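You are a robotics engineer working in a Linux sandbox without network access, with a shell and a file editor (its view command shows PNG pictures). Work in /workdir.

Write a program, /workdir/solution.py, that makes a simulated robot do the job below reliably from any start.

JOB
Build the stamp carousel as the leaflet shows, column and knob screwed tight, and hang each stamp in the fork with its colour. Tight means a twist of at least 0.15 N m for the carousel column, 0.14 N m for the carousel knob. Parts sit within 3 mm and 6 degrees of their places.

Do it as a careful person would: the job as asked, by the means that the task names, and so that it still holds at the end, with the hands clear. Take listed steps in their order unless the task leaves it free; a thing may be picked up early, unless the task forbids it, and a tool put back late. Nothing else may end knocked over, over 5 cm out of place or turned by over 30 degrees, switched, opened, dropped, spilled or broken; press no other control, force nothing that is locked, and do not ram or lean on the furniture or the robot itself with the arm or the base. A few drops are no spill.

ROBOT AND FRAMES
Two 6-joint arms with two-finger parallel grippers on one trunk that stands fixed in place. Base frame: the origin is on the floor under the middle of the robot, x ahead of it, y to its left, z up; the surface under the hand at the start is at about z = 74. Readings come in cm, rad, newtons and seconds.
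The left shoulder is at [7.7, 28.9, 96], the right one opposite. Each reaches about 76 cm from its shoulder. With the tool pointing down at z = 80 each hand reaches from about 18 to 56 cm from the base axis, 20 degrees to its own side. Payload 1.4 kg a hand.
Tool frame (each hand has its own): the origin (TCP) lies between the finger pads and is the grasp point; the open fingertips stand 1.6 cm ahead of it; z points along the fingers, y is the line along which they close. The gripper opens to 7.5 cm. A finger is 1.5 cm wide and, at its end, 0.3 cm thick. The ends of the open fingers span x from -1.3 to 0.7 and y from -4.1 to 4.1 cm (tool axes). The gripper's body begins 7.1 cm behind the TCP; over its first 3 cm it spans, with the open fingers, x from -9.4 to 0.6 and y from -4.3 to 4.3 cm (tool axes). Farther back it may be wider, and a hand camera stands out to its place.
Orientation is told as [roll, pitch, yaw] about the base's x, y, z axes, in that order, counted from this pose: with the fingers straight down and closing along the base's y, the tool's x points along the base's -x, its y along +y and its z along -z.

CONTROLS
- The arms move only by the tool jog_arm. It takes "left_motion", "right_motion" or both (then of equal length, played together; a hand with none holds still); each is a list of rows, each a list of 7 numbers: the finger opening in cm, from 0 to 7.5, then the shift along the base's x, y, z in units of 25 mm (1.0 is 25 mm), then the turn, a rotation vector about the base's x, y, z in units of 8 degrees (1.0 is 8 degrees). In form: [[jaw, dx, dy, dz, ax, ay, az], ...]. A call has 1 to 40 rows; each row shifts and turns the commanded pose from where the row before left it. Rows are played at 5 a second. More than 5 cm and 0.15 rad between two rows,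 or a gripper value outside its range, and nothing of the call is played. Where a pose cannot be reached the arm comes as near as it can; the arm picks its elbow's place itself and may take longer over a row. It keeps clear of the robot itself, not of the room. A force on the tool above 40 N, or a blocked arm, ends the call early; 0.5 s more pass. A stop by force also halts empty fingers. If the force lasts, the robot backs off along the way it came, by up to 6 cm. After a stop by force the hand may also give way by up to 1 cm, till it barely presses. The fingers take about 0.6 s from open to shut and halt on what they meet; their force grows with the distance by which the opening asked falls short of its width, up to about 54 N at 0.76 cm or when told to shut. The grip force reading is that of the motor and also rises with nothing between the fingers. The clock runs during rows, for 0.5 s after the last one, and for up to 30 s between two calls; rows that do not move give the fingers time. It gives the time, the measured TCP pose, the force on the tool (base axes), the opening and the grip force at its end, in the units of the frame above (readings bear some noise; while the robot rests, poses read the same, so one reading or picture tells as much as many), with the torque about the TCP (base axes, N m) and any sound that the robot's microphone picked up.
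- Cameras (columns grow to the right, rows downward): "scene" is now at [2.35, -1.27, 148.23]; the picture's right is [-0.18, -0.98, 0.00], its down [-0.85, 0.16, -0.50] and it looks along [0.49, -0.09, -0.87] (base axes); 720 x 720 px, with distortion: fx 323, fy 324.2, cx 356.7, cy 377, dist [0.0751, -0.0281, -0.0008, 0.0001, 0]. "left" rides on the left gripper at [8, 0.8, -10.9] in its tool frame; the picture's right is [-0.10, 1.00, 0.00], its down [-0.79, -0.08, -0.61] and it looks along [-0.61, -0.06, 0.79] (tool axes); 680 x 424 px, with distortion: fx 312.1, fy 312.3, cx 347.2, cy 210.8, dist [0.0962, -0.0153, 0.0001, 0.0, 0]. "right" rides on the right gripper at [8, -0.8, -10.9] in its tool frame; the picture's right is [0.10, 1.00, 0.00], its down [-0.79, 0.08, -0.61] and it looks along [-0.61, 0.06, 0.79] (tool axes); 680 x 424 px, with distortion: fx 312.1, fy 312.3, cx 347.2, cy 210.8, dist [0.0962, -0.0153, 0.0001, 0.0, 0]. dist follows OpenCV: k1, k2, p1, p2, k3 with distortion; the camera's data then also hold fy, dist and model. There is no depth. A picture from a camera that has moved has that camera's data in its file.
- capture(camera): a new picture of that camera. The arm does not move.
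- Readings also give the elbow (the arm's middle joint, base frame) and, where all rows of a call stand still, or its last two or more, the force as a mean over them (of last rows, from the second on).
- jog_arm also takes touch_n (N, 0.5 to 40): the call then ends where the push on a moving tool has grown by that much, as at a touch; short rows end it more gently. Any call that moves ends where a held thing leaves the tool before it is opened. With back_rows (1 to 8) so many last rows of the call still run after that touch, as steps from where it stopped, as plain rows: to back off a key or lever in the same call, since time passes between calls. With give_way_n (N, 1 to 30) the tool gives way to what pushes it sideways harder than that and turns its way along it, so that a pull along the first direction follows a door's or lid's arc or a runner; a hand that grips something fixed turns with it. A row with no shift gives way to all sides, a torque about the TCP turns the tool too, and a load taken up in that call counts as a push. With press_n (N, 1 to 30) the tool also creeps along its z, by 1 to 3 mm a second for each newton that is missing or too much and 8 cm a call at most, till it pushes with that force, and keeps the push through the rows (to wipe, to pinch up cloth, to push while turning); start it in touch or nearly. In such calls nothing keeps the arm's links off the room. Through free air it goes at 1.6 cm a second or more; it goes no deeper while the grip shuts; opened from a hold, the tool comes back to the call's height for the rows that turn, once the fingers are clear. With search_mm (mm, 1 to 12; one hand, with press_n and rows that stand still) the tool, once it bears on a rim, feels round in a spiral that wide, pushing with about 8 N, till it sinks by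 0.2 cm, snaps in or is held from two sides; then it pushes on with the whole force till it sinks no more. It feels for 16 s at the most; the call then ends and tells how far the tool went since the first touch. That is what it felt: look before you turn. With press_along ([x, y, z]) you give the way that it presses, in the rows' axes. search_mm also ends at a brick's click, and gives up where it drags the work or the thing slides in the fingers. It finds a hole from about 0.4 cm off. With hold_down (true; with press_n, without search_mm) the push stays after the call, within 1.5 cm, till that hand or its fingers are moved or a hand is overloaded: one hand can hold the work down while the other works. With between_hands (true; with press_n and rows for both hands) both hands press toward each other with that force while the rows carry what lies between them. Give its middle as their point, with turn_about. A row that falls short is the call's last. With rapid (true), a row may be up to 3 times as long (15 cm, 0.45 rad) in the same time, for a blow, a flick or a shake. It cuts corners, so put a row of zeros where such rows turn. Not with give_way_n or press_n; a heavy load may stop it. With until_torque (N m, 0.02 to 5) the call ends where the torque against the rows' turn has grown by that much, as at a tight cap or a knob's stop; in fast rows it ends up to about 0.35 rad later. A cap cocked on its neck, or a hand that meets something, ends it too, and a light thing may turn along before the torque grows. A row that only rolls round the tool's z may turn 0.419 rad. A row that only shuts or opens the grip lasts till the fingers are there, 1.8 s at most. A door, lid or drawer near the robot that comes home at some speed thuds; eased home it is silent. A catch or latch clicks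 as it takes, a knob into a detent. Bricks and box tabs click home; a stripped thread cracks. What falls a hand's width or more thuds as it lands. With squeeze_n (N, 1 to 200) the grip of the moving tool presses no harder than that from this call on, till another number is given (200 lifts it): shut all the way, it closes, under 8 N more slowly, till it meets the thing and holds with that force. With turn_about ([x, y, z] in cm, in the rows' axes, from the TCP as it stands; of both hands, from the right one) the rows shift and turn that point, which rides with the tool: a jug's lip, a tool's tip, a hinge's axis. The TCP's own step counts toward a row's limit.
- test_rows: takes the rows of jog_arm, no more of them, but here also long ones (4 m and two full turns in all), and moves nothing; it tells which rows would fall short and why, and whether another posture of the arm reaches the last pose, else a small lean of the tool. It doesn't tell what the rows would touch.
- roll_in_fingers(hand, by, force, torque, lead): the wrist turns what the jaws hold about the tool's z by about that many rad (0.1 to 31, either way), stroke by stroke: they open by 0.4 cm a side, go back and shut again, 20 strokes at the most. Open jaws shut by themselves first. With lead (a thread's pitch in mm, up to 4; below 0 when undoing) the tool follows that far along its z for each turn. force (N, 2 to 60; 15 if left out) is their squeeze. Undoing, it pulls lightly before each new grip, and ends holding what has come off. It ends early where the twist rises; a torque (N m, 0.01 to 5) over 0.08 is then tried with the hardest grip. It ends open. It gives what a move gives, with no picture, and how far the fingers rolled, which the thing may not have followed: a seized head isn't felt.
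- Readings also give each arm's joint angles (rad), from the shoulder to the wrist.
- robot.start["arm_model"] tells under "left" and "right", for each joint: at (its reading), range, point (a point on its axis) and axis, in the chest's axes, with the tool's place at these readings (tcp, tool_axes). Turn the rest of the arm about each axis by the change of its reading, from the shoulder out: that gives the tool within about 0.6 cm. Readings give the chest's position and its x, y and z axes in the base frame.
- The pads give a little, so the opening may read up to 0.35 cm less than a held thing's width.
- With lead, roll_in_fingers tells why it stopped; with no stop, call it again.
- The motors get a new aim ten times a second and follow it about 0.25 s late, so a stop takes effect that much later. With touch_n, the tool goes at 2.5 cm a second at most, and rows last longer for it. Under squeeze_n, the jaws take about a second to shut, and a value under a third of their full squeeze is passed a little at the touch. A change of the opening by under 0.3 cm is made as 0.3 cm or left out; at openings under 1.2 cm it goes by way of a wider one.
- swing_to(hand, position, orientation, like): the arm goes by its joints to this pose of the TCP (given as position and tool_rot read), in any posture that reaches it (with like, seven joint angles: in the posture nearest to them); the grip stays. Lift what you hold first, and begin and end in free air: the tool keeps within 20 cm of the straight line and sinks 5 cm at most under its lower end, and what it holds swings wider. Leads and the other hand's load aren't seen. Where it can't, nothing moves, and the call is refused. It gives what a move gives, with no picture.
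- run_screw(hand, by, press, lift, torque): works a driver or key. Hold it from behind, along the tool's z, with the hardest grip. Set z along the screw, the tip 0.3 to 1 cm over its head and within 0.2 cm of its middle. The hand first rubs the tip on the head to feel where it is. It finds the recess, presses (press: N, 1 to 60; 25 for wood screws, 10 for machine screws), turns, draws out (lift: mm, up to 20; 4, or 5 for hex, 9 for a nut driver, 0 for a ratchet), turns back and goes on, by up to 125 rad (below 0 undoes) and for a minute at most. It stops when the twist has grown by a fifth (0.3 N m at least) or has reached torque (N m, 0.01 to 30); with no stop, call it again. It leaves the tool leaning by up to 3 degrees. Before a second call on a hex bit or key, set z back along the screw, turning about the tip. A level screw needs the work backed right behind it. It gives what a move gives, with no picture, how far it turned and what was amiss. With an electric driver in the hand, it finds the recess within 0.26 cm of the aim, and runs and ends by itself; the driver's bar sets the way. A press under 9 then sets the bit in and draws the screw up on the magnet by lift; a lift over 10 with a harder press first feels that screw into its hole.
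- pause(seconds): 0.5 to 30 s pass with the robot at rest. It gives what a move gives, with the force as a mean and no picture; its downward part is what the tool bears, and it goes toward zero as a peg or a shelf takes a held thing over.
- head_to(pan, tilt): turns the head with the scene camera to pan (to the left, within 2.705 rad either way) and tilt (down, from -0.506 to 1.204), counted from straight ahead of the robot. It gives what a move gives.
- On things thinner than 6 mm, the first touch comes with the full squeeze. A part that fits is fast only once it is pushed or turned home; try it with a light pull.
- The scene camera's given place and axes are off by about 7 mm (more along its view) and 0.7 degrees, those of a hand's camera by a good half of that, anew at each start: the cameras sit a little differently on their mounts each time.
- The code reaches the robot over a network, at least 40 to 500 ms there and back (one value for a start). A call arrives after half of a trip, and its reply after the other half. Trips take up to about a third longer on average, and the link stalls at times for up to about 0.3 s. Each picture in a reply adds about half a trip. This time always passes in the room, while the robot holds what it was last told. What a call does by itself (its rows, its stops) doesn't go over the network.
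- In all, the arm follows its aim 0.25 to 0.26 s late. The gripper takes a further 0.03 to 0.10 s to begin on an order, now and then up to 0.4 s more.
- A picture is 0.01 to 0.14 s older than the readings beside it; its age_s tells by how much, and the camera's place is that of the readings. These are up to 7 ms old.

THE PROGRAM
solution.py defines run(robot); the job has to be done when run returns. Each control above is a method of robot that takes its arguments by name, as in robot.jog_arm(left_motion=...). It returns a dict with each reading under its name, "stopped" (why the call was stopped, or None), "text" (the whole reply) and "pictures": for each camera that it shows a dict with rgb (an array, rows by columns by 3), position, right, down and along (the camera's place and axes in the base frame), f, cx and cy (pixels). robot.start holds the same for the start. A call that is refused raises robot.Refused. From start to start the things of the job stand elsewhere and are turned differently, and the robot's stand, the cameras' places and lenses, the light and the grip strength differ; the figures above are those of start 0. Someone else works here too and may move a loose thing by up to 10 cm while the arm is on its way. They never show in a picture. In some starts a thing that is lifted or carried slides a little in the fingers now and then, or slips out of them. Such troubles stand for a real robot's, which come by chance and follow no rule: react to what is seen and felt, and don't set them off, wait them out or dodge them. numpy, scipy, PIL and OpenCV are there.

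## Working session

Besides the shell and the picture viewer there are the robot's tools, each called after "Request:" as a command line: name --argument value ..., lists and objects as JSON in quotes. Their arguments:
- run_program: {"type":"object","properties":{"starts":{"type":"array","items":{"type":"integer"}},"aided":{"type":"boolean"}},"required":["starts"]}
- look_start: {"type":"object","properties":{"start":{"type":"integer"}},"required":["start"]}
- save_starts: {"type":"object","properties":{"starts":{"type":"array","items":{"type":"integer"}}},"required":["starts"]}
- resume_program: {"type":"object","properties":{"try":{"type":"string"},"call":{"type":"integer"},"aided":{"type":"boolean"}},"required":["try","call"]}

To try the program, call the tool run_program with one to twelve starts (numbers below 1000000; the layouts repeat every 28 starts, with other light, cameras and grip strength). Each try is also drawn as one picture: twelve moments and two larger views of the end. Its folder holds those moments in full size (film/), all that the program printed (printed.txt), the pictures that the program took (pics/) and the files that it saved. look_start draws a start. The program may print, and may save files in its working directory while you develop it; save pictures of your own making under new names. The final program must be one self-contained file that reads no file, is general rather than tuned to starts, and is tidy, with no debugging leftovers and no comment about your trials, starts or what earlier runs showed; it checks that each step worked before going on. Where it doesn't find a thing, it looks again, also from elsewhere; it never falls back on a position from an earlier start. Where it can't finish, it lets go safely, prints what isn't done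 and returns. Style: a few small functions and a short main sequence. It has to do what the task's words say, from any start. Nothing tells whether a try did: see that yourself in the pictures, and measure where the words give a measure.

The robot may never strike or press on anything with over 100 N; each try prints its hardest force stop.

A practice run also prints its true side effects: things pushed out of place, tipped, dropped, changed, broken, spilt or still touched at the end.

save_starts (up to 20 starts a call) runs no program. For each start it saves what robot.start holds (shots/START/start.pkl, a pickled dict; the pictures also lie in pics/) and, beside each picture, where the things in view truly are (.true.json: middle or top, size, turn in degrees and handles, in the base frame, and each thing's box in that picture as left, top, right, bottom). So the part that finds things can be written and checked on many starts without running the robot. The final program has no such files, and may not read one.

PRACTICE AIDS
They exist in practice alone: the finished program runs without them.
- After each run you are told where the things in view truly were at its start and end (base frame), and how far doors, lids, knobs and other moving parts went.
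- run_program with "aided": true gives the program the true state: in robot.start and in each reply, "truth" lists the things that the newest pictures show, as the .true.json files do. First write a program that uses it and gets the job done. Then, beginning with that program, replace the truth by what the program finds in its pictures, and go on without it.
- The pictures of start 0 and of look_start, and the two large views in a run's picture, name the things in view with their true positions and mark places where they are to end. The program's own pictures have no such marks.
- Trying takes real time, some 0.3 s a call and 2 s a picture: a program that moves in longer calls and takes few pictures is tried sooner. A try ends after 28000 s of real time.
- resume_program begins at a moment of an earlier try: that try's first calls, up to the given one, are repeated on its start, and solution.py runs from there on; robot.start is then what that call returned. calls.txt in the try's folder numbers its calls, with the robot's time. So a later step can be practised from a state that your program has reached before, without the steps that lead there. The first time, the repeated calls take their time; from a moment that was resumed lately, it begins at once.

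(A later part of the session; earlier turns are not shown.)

View /workdir/view/a.png

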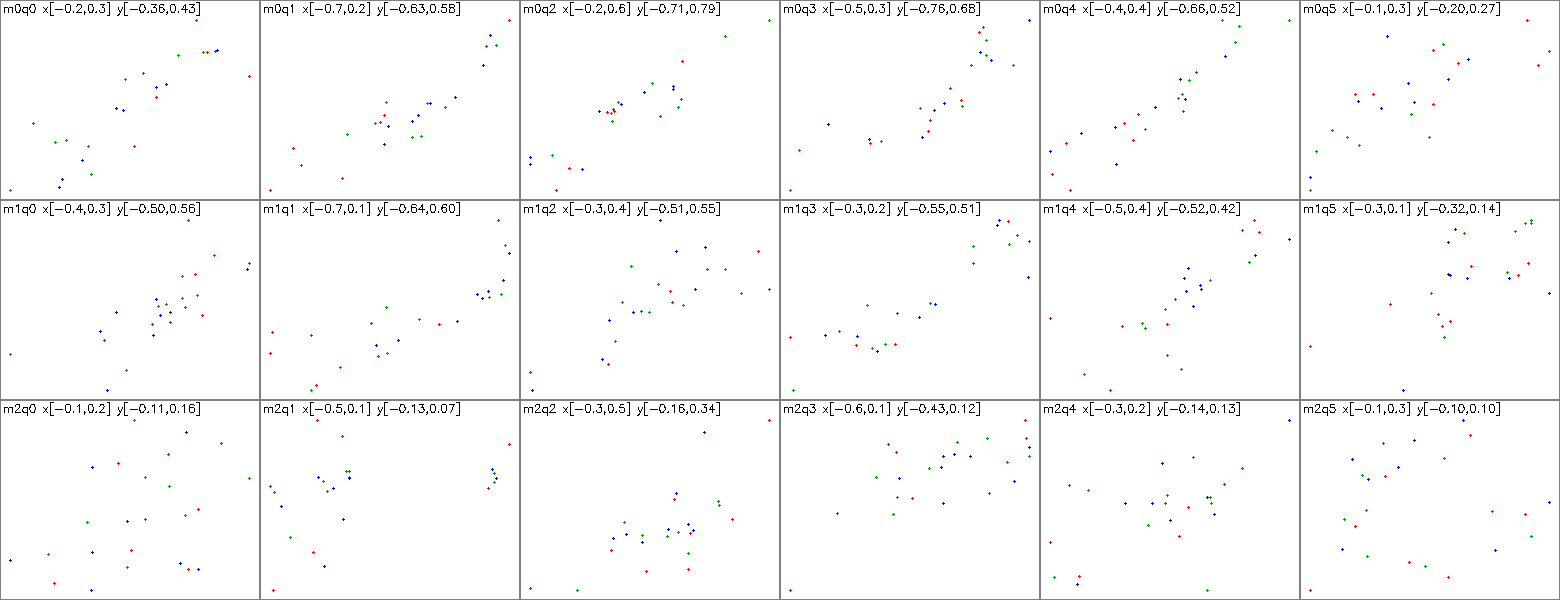

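```bash
cd /workdir && ls . dev runs && cat dev/base.py && cat solution.py | sed -n '/def chain/,$p'
```

```text
.:
dev
pics
runs
shots
solution.py
start0
view

dev:
D.pkl
D1.pkl
D2.2.pkl
base.py
cal1.py
cal2.py
cal3.py
cal4.pkl
cal4.py
cal5.py
cal6.py
cal7.py
cal7_1.pkl
cal7_2.2.pkl
cal8.py
cams4.pkl
dims.py
fing.py
fing2.py
fing3.py
fr.py
kin0.py
kp.py
mont.py
mount.pkl
mounts.pkl
ov0.py
plot.py
sv.py
tab.py
vis.py
z1.py
zoom.py

runs:
003_start0
004_start0
005_start0
005_start3
006_start11
006_start21
007_start11
007_start21
008_start3
import numpy as np, cv2, pickle, time
from scipy.spatial.transform import Rotation as Rot
np.set_printoptions(precision=3,suppress=True,linewidth=170)
R0=np.diag([-1.,1,-1])
SIDE={'left':1,'right':-1}
LIM=np.array([[-2.5,2.5],[-1.53,2.05],[0.30,3.05],[-1.535,1.535],[-1.535,1.535],[-2.059,2.059]])
def Rx(a): c,s=np.cos(a),np.sin(a); return np.array([[1,0,0],[0,c,-s],[0,s,c]])
def Ry(a): c,s=np.cos(a),np.sin(a); return np.array([[c,0,s],[0,1,0],[-s,0,c]])
def Rz(a): c,s=np.cos(a),np.sin(a); return np.array([[c,-s,0],[s,c,0],[0,0,1]])
def rot(rpy): return Rot.from_euler('xyz',rpy).as_matrix()@R0
def att(yaw,pitch=0,roll=0): return Rz(np.radians(yaw))@Ry(-np.radians(pitch))@Rx(np.radians(roll))@R0
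def pose(r,h): return np.array(r[h+'_position']),rot(r[h+'_tool_rot'])
TOOL=Ry(np.pi/2)
def fk(h,q):
    A=Rz(q[0]); p=np.array([6,30*SIDE[h],96.])+A@[2,0,0]
    A=A@Ry(q[1]); p=p+A@[0,0,26.4]
    A=A@Ry(q[2]-np.pi/2); p=p+A@[24.5,0,6]
    A=A@Ry(q[3]); p=p+A@[7.4,0,0]
    A=A@Rz(q[4])@Rx(q[5])@TOOL
    return p+A@[4.4,0,16.63],A
def ik(h,p,R):
    w=p-R@[4.4,0,16.63]-[6,30*SIDE[h],96]
    a=np.arctan2(w[1],w[0]); M=Rz(-a)@R@TOOL.T
    pitch=np.arctan2(-M[2,0],M[0,0]); M=Ry(-pitch)@M
    u,v=np.hypot(w[0],w[1])-2-7.4*np.cos(pitch),w[2]+7.4*np.sin(pitch)
    L=np.hypot(24.5,6); c=(u*u+v*v-26.4**2-L*L)/(2*26.4*L)
    if abs(c)>1: return None
    b=np.arccos(c); q1=np.arctan2(u,v)-np.arctan2(L*np.sin(b),26.4+L*c); q2=b+np.arctan2(6,24.5)
    return np.array([a,q1,q2,pitch-q1-q2+np.pi/2,np.arctan2(M[1,0],M[0,0]),np.arctan2(M[2,1],M[2,2])])
def ok(q,m=0.0): return q is not None and np.all(q>LIM[:,0]+m) and np.all(q<LIM[:,1]-m)
def joints(r,h):
    j=r[h+'_joint angles']; s=SIDE[h]
    return np.array([-s*j[0],j[1],j[3],j[4],s*(j[5]-np.pi/2),-s*j[6]])
class B:
    def __init__(s,robot):
        s.robot=robot; s.r=robot.start; s.cmd={h:pose(s.r,h) for h in SIDE}; s.jaw={h:s.r[h+'_finger_gap'] for h in SIDE}; s.log=[]; s.truth=s.r.get('truth')
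    def rec(s,kind,r,**k):
        e={a:b for a,b in r.items() if a not in('pictures','arm_model')}
        s.log.append(dict(kind=kind,r=e,cmd=dict(s.cmd),**k))
    def path(s,h,poses,**k):
        rr=[]; p0,Ra=s.cmd[h]
        for p,R in poses:
            rr.append([float(x) for x in [s.jaw[h],*((p-p0)/2.5),*(np.degrees(Rot.from_matrix(R@Ra.T).as_rotvec())/8)]]); p0,Ra=p,R
        for i in range(0,len(rr),40):
            s.r=s.robot.jog_arm(**{h+'_motion':rr[i:i+40]},**k)
            if s.r['stopped']: print('STOP',s.r['stopped']); break
        s.cmd[h]=(p0,Ra); s.rec('move',s.r,h=h)
        return s.r
    def line(s,h,p,R=None,step=3.,still=0,**k):
        p0,Ra=s.cmd[h]; R=Ra if R is None else R; p=np.array(p,float)
        w=Rot.from_matrix(R@Ra.T).as_rotvec(); n=int(max(1,np.ceil(np.linalg.norm(p-p0)/step),np.ceil(np.linalg.norm(w)/0.14)))
        ps=[(p0+(p-p0)*t,Rot.from_rotvec(w*t).as_matrix()@Ra) for t in np.arange(1,n+1)/n]
        if not all(ok(ik(h,*x)) for x in ps): print('UNREACH',h,p); return None
        return s.path(h,ps+ps[-1:]*still,**k)
    def jmove(s,h,q,still=0,**k):
        if not ok(q): print('UNREACH',h,q); return None
        q0=ik(h,*s.cmd[h]); n=1
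        while True:
            ps=[fk(h,q0+(q-q0)*t) for t in np.arange(n+1)/n]
            if all(np.linalg.norm(a[0]-b[0])<4 and Rot.from_matrix(a[1]@b[1].T).magnitude()<0.14 for a,b in zip(ps,ps[1:])): break
            n+=1
        return s.path(h,ps[1:]+ps[-1:]*still,**k)
    def go(s,h,p,R,**k): return s.jmove(h,ik(h,np.array(p,float),R),**k)
    def grip(s,h,w,**k):
        s.jaw[h]=w; return s.path(h,[s.cmd[h]],**k)
    def cap(s,c):
        r=s.robot.capture(camera=c); s.truth=r.get('truth'); p=r['pictures'][c]
        s.rec('pic',s.r,cam=c,pic={a:(b if a!='rgb' else cv2.imencode('.png',b)[1]) for a,b in p.items()},truth=s.truth); return p
    def thing(s,n,k=0): return [t for t in s.truth if n in t['name']][k]
    def save(s): pickle.dump(s.log,open('log.pkl','wb'))
def chain(h,q):
    F=[]; A=Rz(q[0]); p=np.array([6,30*SIDE[h],96.]); F.append((p,A,A[:,2])); p=p+A@[2,0,0]
    A=A@Ry(q[1]); F.append((p,A,A[:,1])); p=p+A@[0,0,26.4]
    A=A@Ry(q[2]-np.pi/2); F.append((p,A,A[:,1])); p=p+A@[24.5,0,6]
    A=A@Ry(q[3]); F.append((p,A,A[:,1])); p=p+A@[7.4,0,0]
    A=A@Rz(q[4]); F.append((p,A,A[:,2])); A=A@Rx(q[5]); F.append((p,A,A[:,0]))
    return F
def grav(h,q):
    p,R=fk(h,q); F=chain(h,q)
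    ms=[(1.5,(F[1][0]+F[2][0])/2,1),(1.0,(F[2][0]+F[3][0])/2,2),(.45,(F[3][0]+F[4][0])/2+F[3][1][:,2]*3,3),(.4,F[4][0]+R[:,2]*2,4),(.7,F[4][0]+R@[1,0,8],5)]
    return np.array([sum(m*np.cross(c-F[j][0],[0,0,-.0981])@F[j][2] for m,c,k in ms if k>=j) for j in range(6)])
def link(b,h):
    q=ik(h,*pose(b.r,h)); e=q-ik(h,*b.cmd[h]); g=grav(h,q)
    return q+np.radians(.2)*np.tanh((g+KP*e*[1,1,1,.65,.7,.9])/[.42,.3,.3,.15,.15,.3])
def run(robot):
    b=B(robot); t0=time.time(); rng=np.random.default_rng(0); h='right'; out=[]
    b.go('left',[26,38,98],att(0))
    for i in range(24):
        while True:
            p=np.array([rng.uniform(26,36),rng.uniform(-12,0),rng.uniform(82,93)]); R=att(rng.uniform(10,70),rng.uniform(0,25)); q=ik(h,p,R)
            if ok(q,.06) and ok(ik(h,p+[0,0,3],R),.06): break
        b.go(h,p+[0,0,3],R); a=link(b,h); g=abs(grav(h,q))
        D=np.radians(np.array([.62,.8,.6,1.1,1.0,.82])+g*[0,.1,.09,.2,.2,0]); C=np.radians([0,.35,.35,.1,0,0])
        rec=[]
        def note(tag): a=link(b,h); rec.append((tag,a-q,ik(h,*b.cmd[h])-q,fk(h,a)[0]-p,b.r['time_s'])); return a
        note('pre'); s=np.sign(q-a); mode=i%3
        ts=np.array([.2,.45,.7,.88,.97,1])
        qs=[a+(q-a)*t+s*D-C for t in ts]
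        if mode==2: qs+=[q-C+s*D*f for f in (-1.3,1.25,-1.2,1.1,-1.0,.9,-.8,0)]
        b.path(h,[fk(h,x) for x in qs]); a=note('ff')
        for k in range(3):
            e=q-a; s=np.sign(e)*(abs(e)>np.radians(.05))
            if mode==0: qs=[q-C+s*D*f for f in (.7,.9,1,1,0)]
            if mode==1: qs=[q-C+s*D*f for f in (.7,.9)]
            if mode==2: qs=[q-C+np.sign(e)*D*f*(1-.1*k)+e*.7 for f in (1.1,-1.1,1,-1,.9,-.9,0)]
            b.path(h,[fk(h,x) for x in qs]); a=note('c')
        b.r=robot.pause(seconds=1); note('rest'); out.append((mode,q,D,C,rec))
    pickle.dump(out,open('sv.pkl','wb')); print(time.time()-t0)
```

```bash
cd /workdir && cat dev/vis.py && cat dev/dims.py && cat dev/fing3.py
```

```text
import sys; sys.path.insert(0,'/workdir/dev')
from base import *
def unit(v): v=np.asarray(v,float); return v/np.maximum(np.linalg.norm(v,axis=-1,keepdims=True),1e-9)
def frame(p=(0,0,0),R=np.eye(3)):
    T=np.eye(4); T[:3,:3]=R; T[:3,3]=p; return T
def twist(x): return frame(x[:3],Rot.from_rotvec(x[3:]).as_matrix())
def untwist(T): return np.r_[T[:3,3],Rot.from_matrix(T[:3,:3]).as_rotvec()]
def apply(T,P): return np.asarray(P,float)@T[:3,:3].T+T[:3,3]
inv=np.linalg.inv
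from scipy.spatial import ConvexHull
class Shape:
    def __init__(s): s.E=np.zeros((0,13)); s.solids=[]
    def edge(s,P,T,N1,N2,sharp):
        s.E=np.vstack([s.E,np.hstack([np.broadcast_to(a,P.shape) for a in (P,T,N1,N2)]+[np.full((len(P),1),sharp)])])
    def line(s,a,b,N1,N2,sharp,step=0.25):
        a,b=np.array(a,float),np.array(b,float); n=int(np.linalg.norm(b-a)/step+0.637)
        if n: s.edge(a+(b-a)*(np.arange(n)[:,None]+.5)/n,unit(b-a),N1,N2,sharp)
    def solid(s,P): c=P.mean(0); s.solids.append((np.unique(ConvexHull(P).equations.round(5),axis=0),c,np.linalg.norm(P-c,axis=1).max())); return s
    def lathe(s,prof,at=(0,0),sharp=(),solid=True):
        prof=np.array(prof,float); d=unit(np.diff(prof,axis=0)); n=np.c_[d[:,1],-d[:,0]]; o=np.r_[at,0]
        sw=lambda v,a: np.c_[v[0]*np.cos(a),v[0]*np.sin(a),v[1]+0*a]
        for i in range(1,len(prof)-1):
            a=np.linspace(0,2*np.pi,int(8.3+22*prof[i,0]),endpoint=False)
            s.edge(o+sw(prof[i],a),sw([1,0],a+np.pi/2),sw(n[i-1],a),sw(n[i],a),i in sharp)
        a=np.linspace(0,2*np.pi,40,endpoint=False)
        for i in range(len(d)):
            if d[i,1]>0:
                k=int(np.linalg.norm(prof[i+1]-prof[i])/0.25+0.637)
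                for t in (np.arange(k)+.5)/max(k,1): s.edge(o+sw(prof[i]+t*(prof[i+1]-prof[i]),a),sw(d[i],a),sw(n[i],a-a[1]/2),sw(n[i],a+a[1]/2),0)
                if solid: s.solid(o+np.vstack([sw(prof[i],a[::2]),sw(prof[i+1],a[::2])]))
        return s
    def prism(s,poly,z0,z1,step=0.25,solid=True,sharp=0):
        P=np.c_[poly,np.zeros(len(poly))]; Q=np.roll(P,-1,0); N=np.cross(unit(Q-P),[0,0,1]); Z=np.array([0,0,1.])
        for i in range(len(P)):
            s.line(P[i]+Z*z0,Q[i]+Z*z0,N[i],-Z,0,step); s.line(P[i]+Z*z1,Q[i]+Z*z1,N[i],Z,sharp,step); s.line(P[i]+Z*z0,P[i]+Z*z1,N[i],N[i-1],0,step)
        return s.solid(np.vstack([P+Z*z0,P+Z*z1])) if solid else s
    def facing(s,eye):
        v=eye-s.E[:,:3]; a=(v*s.E[:,6:9]).sum(1)>0; b=(v*s.E[:,9:12]).sum(1)>0
        return np.flatnonzero((a!=b)|(a&b&(s.E[:,12]>0)))
    def hides(s,eye,P,grow=-0.02):
        out=np.zeros(len(P),bool); v=unit(P-eye); Pall=P
        for H,c,r in s.solids:
            k=np.flatnonzero(np.linalg.norm(np.cross(c-eye,v),axis=1)<r+abs(grow))
            if not len(k): continue
            P=Pall[k]
            a=P@H[:,:3].T+H[:,3]-grow; b=eye@H[:,:3].T+H[:,3]-grow
            t=a/np.where(a==b,1e-9,a-b)
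            out[k]|=np.where(a>b,t,0).max(1).clip(0)<np.where(a<b,t,1).min(1).clip(None,1)
        return out
def rect(a,b): return np.array([[a,b],[-a,b],[-a,-b],[a,-b]])
GAM=[1.0]
class Cam:
    def __init__(s,p):
        s.rgb=p['rgb'] if p['rgb'].ndim==3 else cv2.imdecode(p['rgb'],1)
        s.T=frame(p['position'],Rot.from_matrix(np.array([p['right'],p['down'],p['along']]).T).as_matrix()); s.T0=s.T.copy()
        s.f=np.array([p['f'],p['fy']]); s.c=np.array([p['cx'],p['cy']]); s.d=np.array(p['dist'],float)
    @property
    def lab(s): return cv2.GaussianBlur((s.rgb.astype(np.float32)/255)**np.float32(GAM[0]),(0,0),0.7)
    def proj(s,P,T=None):
        c=apply(inv(s.T if T is None else T),P); x=c[...,:2]/np.maximum(c[...,2:],1e-3); r2=np.minimum((x**2).sum(-1,keepdims=True),3)
        t=s.d[[3,2]]
        return (x*(1+s.d[0]*r2+s.d[1]*r2*r2+2*(x@t)[...,None])+r2*t)*s.f+s.c
    def ray(s,uv):
        K=np.array([[s.f[0],0,s.c[0]],[0,s.f[1],s.c[1]],[0,0,1]])
        x=cv2.undistortPoints(np.array(uv,float).reshape(-1,1,2),K,s.d).reshape(-1,2)
        return unit(np.c_[x,np.ones(len(x))])@s.T[:3,:3].T
    def onz(s,uv,z): d=s.ray(uv); return s.T[:3,3]+d*((z-s.T[2,3])/d[:,2:])
    def profile(s,uv,n,span):
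        k=np.arange(-span-1,span+1.01,0.5); t=n[:,::-1]*[1,-1]; acc=0; lab=s.lab
        for o in (-1,0,1):
            X=(uv[:,None]+n[:,None]*k[:,None]+o*t[:,None]).astype(np.float32)
            acc=acc+cv2.remap(lab,X[...,0],X[...,1],cv2.INTER_CUBIC,borderMode=cv2.BORDER_REPLICATE)/3
        s.lev=(acc[:,4:]+acc[:,:-4]).mean(2).clip(1e-4)/2
        return k[1:-1],np.linalg.norm(acc[:,2:]-acc[:,:-2],axis=2)
    def snap(s,uv,n,span):
        k,g=s.profile(uv,n,span); a,b,c=g[:,:-2],g[:,1:-1],g[:,2:]; k=k[1:-1]; m=70/GAM[0]*s.lev**(1/GAM[0]-1); a,b,c=a*m,b*m,c*m
        sc=np.where((b>a)&(b>=c),b*np.exp(-(k/span)**2),0); j=sc.argmax(1); i=np.arange(len(j))
        a,b,c=a[i,j],b[i,j],c[i,j]
        return k[j]+0.25*(a-c)/np.minimum(a-2*b+c,-1e-6)*(sc[i,j]>0),np.clip((b-1.5)/5,0,1)*(sc[i,j]>0)
def hand_shape(gap):
    s=Shape()
    cuts=[(1.6,-.5,.3),(-1.0,-2.6,.65),(-4.8,-5.5,2.25),(-7.1,-9.4,2.25)]
    for sg in (-1,1):
        for ab in zip(cuts,cuts[1:]): s.solid(np.array([[x,sg*(gap/2+y),z] for z,x0,y1 in ab for x in (x0,.62) for y in (0,y1)]))
    s.solid(np.array([[x,y,z] for x in(-9.4,.6) for y in(-4.5,4.5) for z in (-6.2,-10.1)]))
    return s
def visible(cam,items,hand=None,margin=3):
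    """items: list of (shape,T). returns per item index array"""
    eye=cam.T[:3,3]; out=[]; h,w=cam.rgb.shape[:2]
    for sh,T in items:
        i=sh.facing(apply(inv(T),eye)); P=apply(T,sh.E[i,:3]); uv=cam.proj(P)
        k=(uv>margin).all(1)&(uv<[w-margin,h-margin]).all(1); i,P=i[k],P[k]
        for s2,T2,g in [(a,b,-0.02) for a,b in items]+([(*hand,0.25)] if hand else []):
            if len(i): k=~s2.hides(apply(inv(T2),eye),apply(inv(T2),P),g); i,P=i[k],P[k]
        out.append(i)
    return out
def normals(cam,P,Tn):
    uv=cam.proj(P); t=unit(cam.proj(P+0.01*Tn)-uv); return uv,t[:,::-1]*[1,-1]
from vis import *
D0=dict(fR=6.0,fH=1.2,fr=1.6,fh=2.0,sr=0.4,sh=3.4, cR=1.2,cH=8.0,cr=0.5,ch=12.6,ct=0.4, oR=1.1,or_=0.58,oH=1.2, kR=1.5,kH=1.6,kr=1.0,kT=2.1,
 bW=1.4,bH=1.7,n0=0.75,n1=0.4,nz=2.2,h0r=0.85,h0z=4.6,h1r=1.1,h1z=5.0,h2r=1.1,h2z=5.9,h3r=0.75,h3z=6.4,
 wR=1.2,wr=0.58,wH=2.2,wT=0.4,dR=3.9,dr=0.7,s0=5.5,s1=7.0,s2=7.6,sw=0.5,sm=1.0,BW=9.0,BL=38.0)
def shapes(D):
    g=type('o',(),D); S={}
    S['foot']=Shape().lathe([(0,0),(g.fR,0),(g.fR,g.fH),(g.fr,g.fb),(g.fr,g.fh),(g.sr,g.fh),(g.sr,g.sh),(0,g.sh)],sharp=(2,3,4))
    S['column']=Shape().lathe([(0,0),(g.cR,0),(g.cR,g.cH),(g.cr,g.cH),(g.cr,g.ch),(g.ct,g.ch+.1),(g.ct,13.6),(0,13.6)],sharp=(2,))
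    S['collar']=Shape().lathe([(0,0),(g.oR,0),(g.oR,g.oH),(g.or_,g.oH),(0,g.oH)],sharp=(2,3))
    S['knob']=Shape().lathe([(0,0),(g.kR,0),(g.kR,g.kH),(g.kr,g.kT),(0,g.kT)],sharp=(2,))
    S['handled']=Shape().prism(rect(g.bW,g.bW),0,g.bH).lathe([(0,g.bH),(g.n0,g.bH),(g.n1,g.nz),(g.n1,g.h0z),(g.h0r,g.h0z),(g.h2r,g.h2z),(g.h3r,g.h3z),(0,6.4)])
    w=Shape().lathe([(0,g.wT),(g.wR,g.wT),(g.wR,g.wH),(g.wr,g.wH),(0,g.wH)],sharp=(2,3)); poly=[]
    for k in range(8):
        M=Rz(k*np.pi/4)[:2,:2]
        w.lathe([(2*g.dr,g.wT),(g.dr,g.wT),(0,g.wT)],at=M@[g.dR,0],sharp=(1,))
        poly+=[M@v for v in [(g.s2,-g.sm),(g.s1,-g.sw),(g.s0,-g.sw),(g.s0,g.sw),(g.s1,g.sw),(g.s2,g.sm)]]
    for a,b in zip(poly,poly[1:]+poly[:1]): w.line([*a,g.wT],[*b,g.wT],[0,0,1],[0,0,1],1)
    S['wheel']=w.solid(np.array([[*(0.93*p),z] for p in poly for z in (0,g.wT)]))
    S['board']=Shape().prism(rect(g.BL,g.BW),0,0.6,step=1.0,sharp=1)
    return S
def place(t):
    k=[k for k in ('foot','column','collar','knob','handled','wheel','board') if k in t['name']]
    return (k[0],frame([*t['centre'][:2],t['foot_top_z'][0]],Rz(np.radians(t['yaw'])))) if k and not t.get('tilt') else None
def draw(cam,items,hand=None,k=1):
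    im=cv2.resize(cam.rgb[:,:,::-1],None,fx=k,fy=k,interpolation=cv2.INTER_CUBIC)
    for (sh,T),i in zip(items,visible(cam,items,hand)):
        for u in cam.proj(apply(T,sh.E[i,:3])): cv2.circle(im,(int((u[0]+.5)*k),int((u[1]+.5)*k)),0 if k<3 else 1,(0,255,0),-1)
    return im
def fitcam(cam,items,hand,spans=(20,20,16,12,12,8,6,4,3,2),sig=(1.5,0.08)):
    T0=cam.T.copy(); x=np.zeros(6); W=np.diag(1/np.repeat(sig,3)**2)
    for it,span in enumerate(spans):
        if it%3==0:
            vis=visible(cam,items,hand and (hand[0],cam.T@hand[1]))
            P=np.vstack([apply(T,s.E[i,:3]) for (s,T),i in zip(items,vis)]); Tn=np.vstack([s.E[i,3:6]@T[:3,:3].T for (s,T),i in zip(items,vis)])
        if len(P)<10: return 0,0
        uv,n=normals(cam,P,Tn); d,w=cam.snap(uv,n,span)
        J=np.stack([((cam.proj(P,T0@twist(x+1e-4*e))-uv)*n).sum(1)/1e-4 for e in np.eye(6)],1); dx=np.zeros(6)
        for c in (span/2,span/3,span/4,span/6,span/6):
            ww=w/(1+((d-J@dx)/max(c,0.5))**2)**2/max(1,span/2)**2
            dx=np.linalg.solve(J.T@(J*ww[:,None])+W,J.T@(ww*d)-W@x)
        x+=dx; cam.T=T0@twist(x)
    return len(P),np.mean((w>0.3)&(abs(d-J@dx)<1))
from dims import *
M=pickle.load(open('mount.pkl','rb'));cams=[]
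for h in SIDE:
    for s in range(28):
        d=pickle.load(open(f'/workdir/shots/{s}/start.pkl','rb')); c=Cam(d['pictures'][h]); c.h=h; c.s=s; cams.append(c)
        c.T0=frame([8,0.79*SIDE[h],-10.9],M[h][:3,:3]); c.T=c.T0.copy(); c.x=np.zeros(6)
def model(v):
    P=[];T=[]
    segs=[((v[0]-.1,v[9],v[8]),(-0.3,v[9],v[8])),((v[10],v[9],1.3),(v[2],v[9],0)),((v[2],v[9],0),(v[3],v[9],-2.4)),((v[0],0.05,v[8]),(v[0],.2,v[8])),((v[0],v[4],1.4),(.62,v[5],-0.5)),((.62,v[6],-1.4),(.62,v[7],-4.2))]
    for sg in(-1,1):
        for (a,b),n in zip(segs,(10,14,20,4,16,24)):
            a,b=(np.array([a,b])+[0,3.75,0])*[1,sg,1]
            P.append(a+(b-a)*(np.arange(n)[:,None]+.5)/n); T.append(np.tile(unit(b-a),(n,1)))
    return np.vstack(P),np.vstack(T)
v=np.array([.54,-.41,-1.94,-3.43,.3,.55,.75,1.95,1.6,0,-.85])
# coarse
P,T=model(v)
for c in cams:
    Lg=cv2.GaussianBlur(c.lab[...,0],(0,0),1.2); gx,gy=cv2.Sobel(Lg,-1,1,0),cv2.Sobel(Lg,-1,0,1)
    g=np.arange(-1,1.01,.08); G=np.stack(np.meshgrid(g,g,g),-1).reshape(-1,3)
    uv,n=normals(c,P,T); U=c.proj(P[None]-(G@c.T0[:3,:3].T)[:,None]).round().astype(int); U[...,1]=U[...,1].clip(0,423)
    sc=np.minimum(abs(gx[U[...,1],U[...,0]]*n[:,0]+gy[U[...,1],U[...,0]]*n[:,1]),40).sum(1)
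    c.x[:3]=G[sc.argmax()]; c.T=c.T0@twist(c.x)
W=np.diag(1/np.repeat([.3,.005],3)**2)
for span in (4,3,3,2,2,2):
    H=np.eye(len(v))*1; g=np.zeros(len(v)); st=[]
    P,T=model(v)
    for c in cams:
        uv,n=normals(c,P,T); d,w=c.snap(uv,n,span); w=w/(1+(d/(span/3))**2)**2/0.5**2; c.d_=d
        J=np.stack([((c.proj(P,c.T0@twist(c.x+1e-4*e))-uv)*n).sum(1)/1e-4 for e in np.eye(6)],1)
        K=np.stack([((c.proj(model(v+1e-4*e)[0])-uv)*n).sum(1)/1e-4 for e in np.eye(len(v))],1)
        A=inv(J.T@(J*w[:,None])+W); Bm=J.T@(K*w[:,None]); b=J.T@(w*d)-W@c.x
        H+=K.T@(K*w[:,None])-Bm.T@A@Bm; g+=K.T@(w*d)-Bm.T@A@b; st.append((A,Bm,b))
    dv=np.linalg.solve(H,g); v=v+dv
    for c,(A,Bm,b) in zip(cams,st): c.x+=A@(b-Bm@dv); c.T=c.T0@twist(c.x)
    print(v,np.median(np.abs([c.d_ for c in cams])))
X=np.array([np.r_[c.x[:3],np.degrees(c.x[3:])] for c in cams]); print(X[[0,1,2,28,29,30]]); print(X[:28].mean(0),X[28:].mean(0),X.std(0),abs(X).max(0)); print(np.sqrt(np.diag(A)))
pickle.dump({(c.s,c.h):c.T for c in cams},open('mounts.pkl','wb'))
```

View /workdir/start0/pics/000_scene.png

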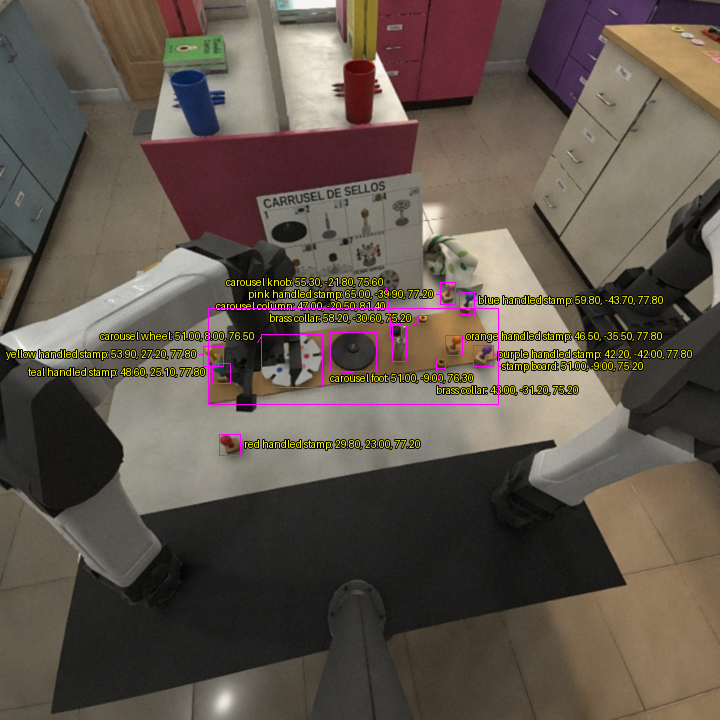

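```bash
cd /workdir && cat > dev/t2.py <<'E'
import json,glob,numpy as np
for s in range(28):
    T={}
    for c in('scene','left','right'):
        d=json.load(open(f'shots/{s}/pics/000_{c}.true.json'))
        for t in (d if isinstance(d,list) else d['things']): T[t['name']+str(t['centre'][0])]=t
    T=list(T.values())
    b=[t for t in T if 'board' in t['name']][0]; l=[t for t in T if 'leaflet' in t['name']]
    print(s,'B',b['centre'][:2],'L',[(t['centre'][:2],t['yaw']) for t in l],'tilt',[(t['name'].split()[0 if 'stamp' in t['name'] else 1],t['tilt'],t['centre']) for t in T if t.get('tilt') and 'leaf' not in t['name']],'yaw',[int(t['yaw']) for t in T if 'handled' in t['name']])
print(T[0],l)
E
python3 dev/t2.py; cat runs/008_start3/printed.txt | head -20; head -20 runs/008_start3/calls.txt
```

```text
0 B [51.0, -9.0] L [] tilt [] yaw [101, -90, -16, -90, -5, 57, 134, 7]
1 B [51.0, 6.0] L [] tilt [('teal', 17, [54.4, 46.1, 77.4]), ('blue', 94, [65.6, -26.6, 75.3]), ('knob', 16, [61.1, -11.8, 75.4])] yaw [-80, -169, 12, 9, 118, 40, -90, 12]
2 B [56.0, -4.0] L [] tilt [('collar', 21, [65.9, -28.7, 74.9]), ('blue', 13, [66.5, -34.7, 77.5])] yaw [22, -98, -90, -58, -176, 133, -91, 81]
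3 B [51.0, 1.0] L [] tilt [('blue', 94, [65.3, -30.9, 75.3])] yaw [85, 170, -19, 70, 5, -35, 105, 88]
4 B [51.0, 1.0] L [] tilt [('green', 94, [36.0, 32.4, 75.3]), ('knob', 18, [60.8, -8.5, 75.5])] yaw [-90, -90, -172, -28, 100, -136, -89, 60]
5 B [51.0, 1.0] L [([72.1, 9.4], -89.0)] tilt [('blue', 17, [56.6, -38.1, 77.6]), ('knob', 17, [60.9, -16.7, 75.4])] yaw [-52, 0, -90, 127, -177, -40, -179, -157]
6 B [56.0, 11.0] L [] tilt [('collar', 18, [55.5, -28.0, 74.9])] yaw [-86, 153, -102, -173, -90, 71, 52, 93]
7 B [56.0, -4.0] L [] tilt [('knob', 23, [58.6, -42.5, 75.5])] yaw [19, 20, -24, 13, -90, -167, -90, -70]
8 B [51.0, 11.0] L [] tilt [('blue', 14, [61.6, -28.1, 77.4])] yaw [-77, -4, -90, -35, -133, -22, -90, -33]
9 B [51.0, 1.0] L [] tilt [] yaw [-45, -90, -89, -54, -90, 15, -46, -79]
252.00162196159363
1 1.8 s jog_arm
2 4.7 s jog_arm
3 6.5 s jog_arm
4 8.3 s jog_arm
5 9.9 s jog_arm
6 11.4 s jog_arm
7 13.0 s pause
8 14.3 s jog_arm
9 16.1 s jog_arm
10 17.0 s jog_arm
11 18.0 s jog_arm
12 18.9 s jog_arm
13 20.5 s pause
14 22.0 s jog_arm
15 25.4 s jog_arm
16 27.3 s jog_arm
17 29.4 s jog_arm
18 31.3 s jog_arm
19 32.9 s pause
20 34.2 s jog_armTraceback (most recent call last):
  File "/workdir/dev/t2.py", line 8, in <module>
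    b=[t for t in T if 'board' in t['name']][0]; l=[t for t in T if 'leaflet' in t['name']]
      ~~~~~~~~~~~~~~~~~~~~~~~~~~~~~~~~~~~~~~^^^
IndexError: list index out of range
```

```bash
cd /workdir && ls runs/007_start11/pics | head -50 | tr '\n' ' '; cat dev/mont.py dev/zoom.py; python3 dev/mont.py 2 1.9 170,250,560,480 shots/{1,3,10,14,19,26}/pics/000_scene.png; python3 -c "
import pickle;d=pickle.load(open('dev/D2.2.pkl','rb'));print({k:round(float(v),2) for k,v in d.items()})"
```

```text
000_left.json 000_left.png 000_right.json 000_right.png 000_scene.json 000_scene.png 005_left.json 005_left.png 007_left.json 007_left.png 010_left.json 010_left.png 012_left.json 012_left.png 015_left.json 015_left.png 017_left.json 017_left.png 020_left.json 020_left.png 022_left.json 022_left.png 025_left.json 025_left.png 027_left.json 027_left.png 030_left.json 030_left.png 032_left.json 032_left.png 035_left.json 035_left.png 037_left.json 037_left.png 040_left.json 040_left.png 042_left.json 042_left.png 045_left.json 045_left.png 047_left.json 047_left.png 050_left.json 050_left.png 053_left.json 053_left.png 055_left.json 055_left.png 058_left.json 058_left.png import sys
from PIL import Image, ImageDraw
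def mont(files,out,cols=3,scale=1.0,crop=None):
    ims=[]
    for f in files:
        im=Image.open(f).convert('RGB')
        if crop: im=im.crop(crop)
        im=im.resize((int(im.width*scale),int(im.height*scale)),Image.LANCZOS)
        ImageDraw.Draw(im).text((3,3),f.split('/')[-1],fill=(255,255,0)); ims.append(im)
    w=max(i.width for i in ims);h=max(i.height for i in ims)
    W=Image.new('RGB',(w*cols,h*((len(ims)+cols-1)//cols)))
    for i,im in enumerate(ims): W.paste(im,(w*(i%cols),h*(i//cols)))
    W.save(out)
if __name__=='__main__':
    a=sys.argv
    crop=None if a[3]=='-' else tuple(map(int,a[3].split(',')))
    mont(a[4:],'/workdir/view/a.png',int(a[1]),float(a[2]),crop)
import sys,cv2,numpy as np
# zoom.py cols size  file:cx,cy,half ...
a=sys.argv; cols=int(a[1]); S=int(a[2]); ims=[]
for s in a[3:]:
    f,b=s.split(':'); x,y,h=map(int,b.split(','))
    im=cv2.imread(f); M=np.array([[S/2/h,0,S/2-x*S/2/h],[0,S/2/h,S/2-y*S/2/h]])
    im=cv2.warpAffine(im,M,(S,S),flags=cv2.INTER_CUBIC); im=(255*(im/255.)**0.7).astype(np.uint8)
    cv2.putText(im,f.split('/')[-1],(2,12),0,0.4,(0,255,255)); ims.append(im)
while len(ims)%cols: ims.append(ims[0]*0)
cv2.imwrite('/workdir/view/a.png',np.vstack([np.hstack(ims[i:i+cols]) for i in range(0,len(ims),cols)]))
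{'fR': 6.17, 'fH': 0.82, 'fr': 1.59, 'fh': 1.78, 'sr': 0.38, 'sh': 3.3, 'cR': 1.24, 'cH': 7.9, 'cr': 0.5, 'ch': 12.57, 'ct': 0.36, 'oR': 1.04, 'or_': 0.6, 'oH': 1.19, 'kR': 1.45, 'kH': 1.69, 'kr': 1.03, 'kT': 2.06, 'bW': 1.36, 'bH': 1.78, 'n0': 0.78, 'n1': 0.45, 'nz': 2.45, 'h0r': 1.12, 'h0z': 4.66, 'h2r': 1.14, 'h2z': 5.63, 'h3r': 0.91, 'h3z': 6.19, 'wR': 1.28, 'wr': 0.58, 'wH': 2.17, 'wT': 0.31, 'dR': 4.3, 'dr': 0.8, 's0': 5.9, 's1': 7.68, 's2': 8.33, 'sw': 0.53, 'sm': 1.03, 'BW': 8.94, 'BL': 37.96, 'fb': 1.61}
```

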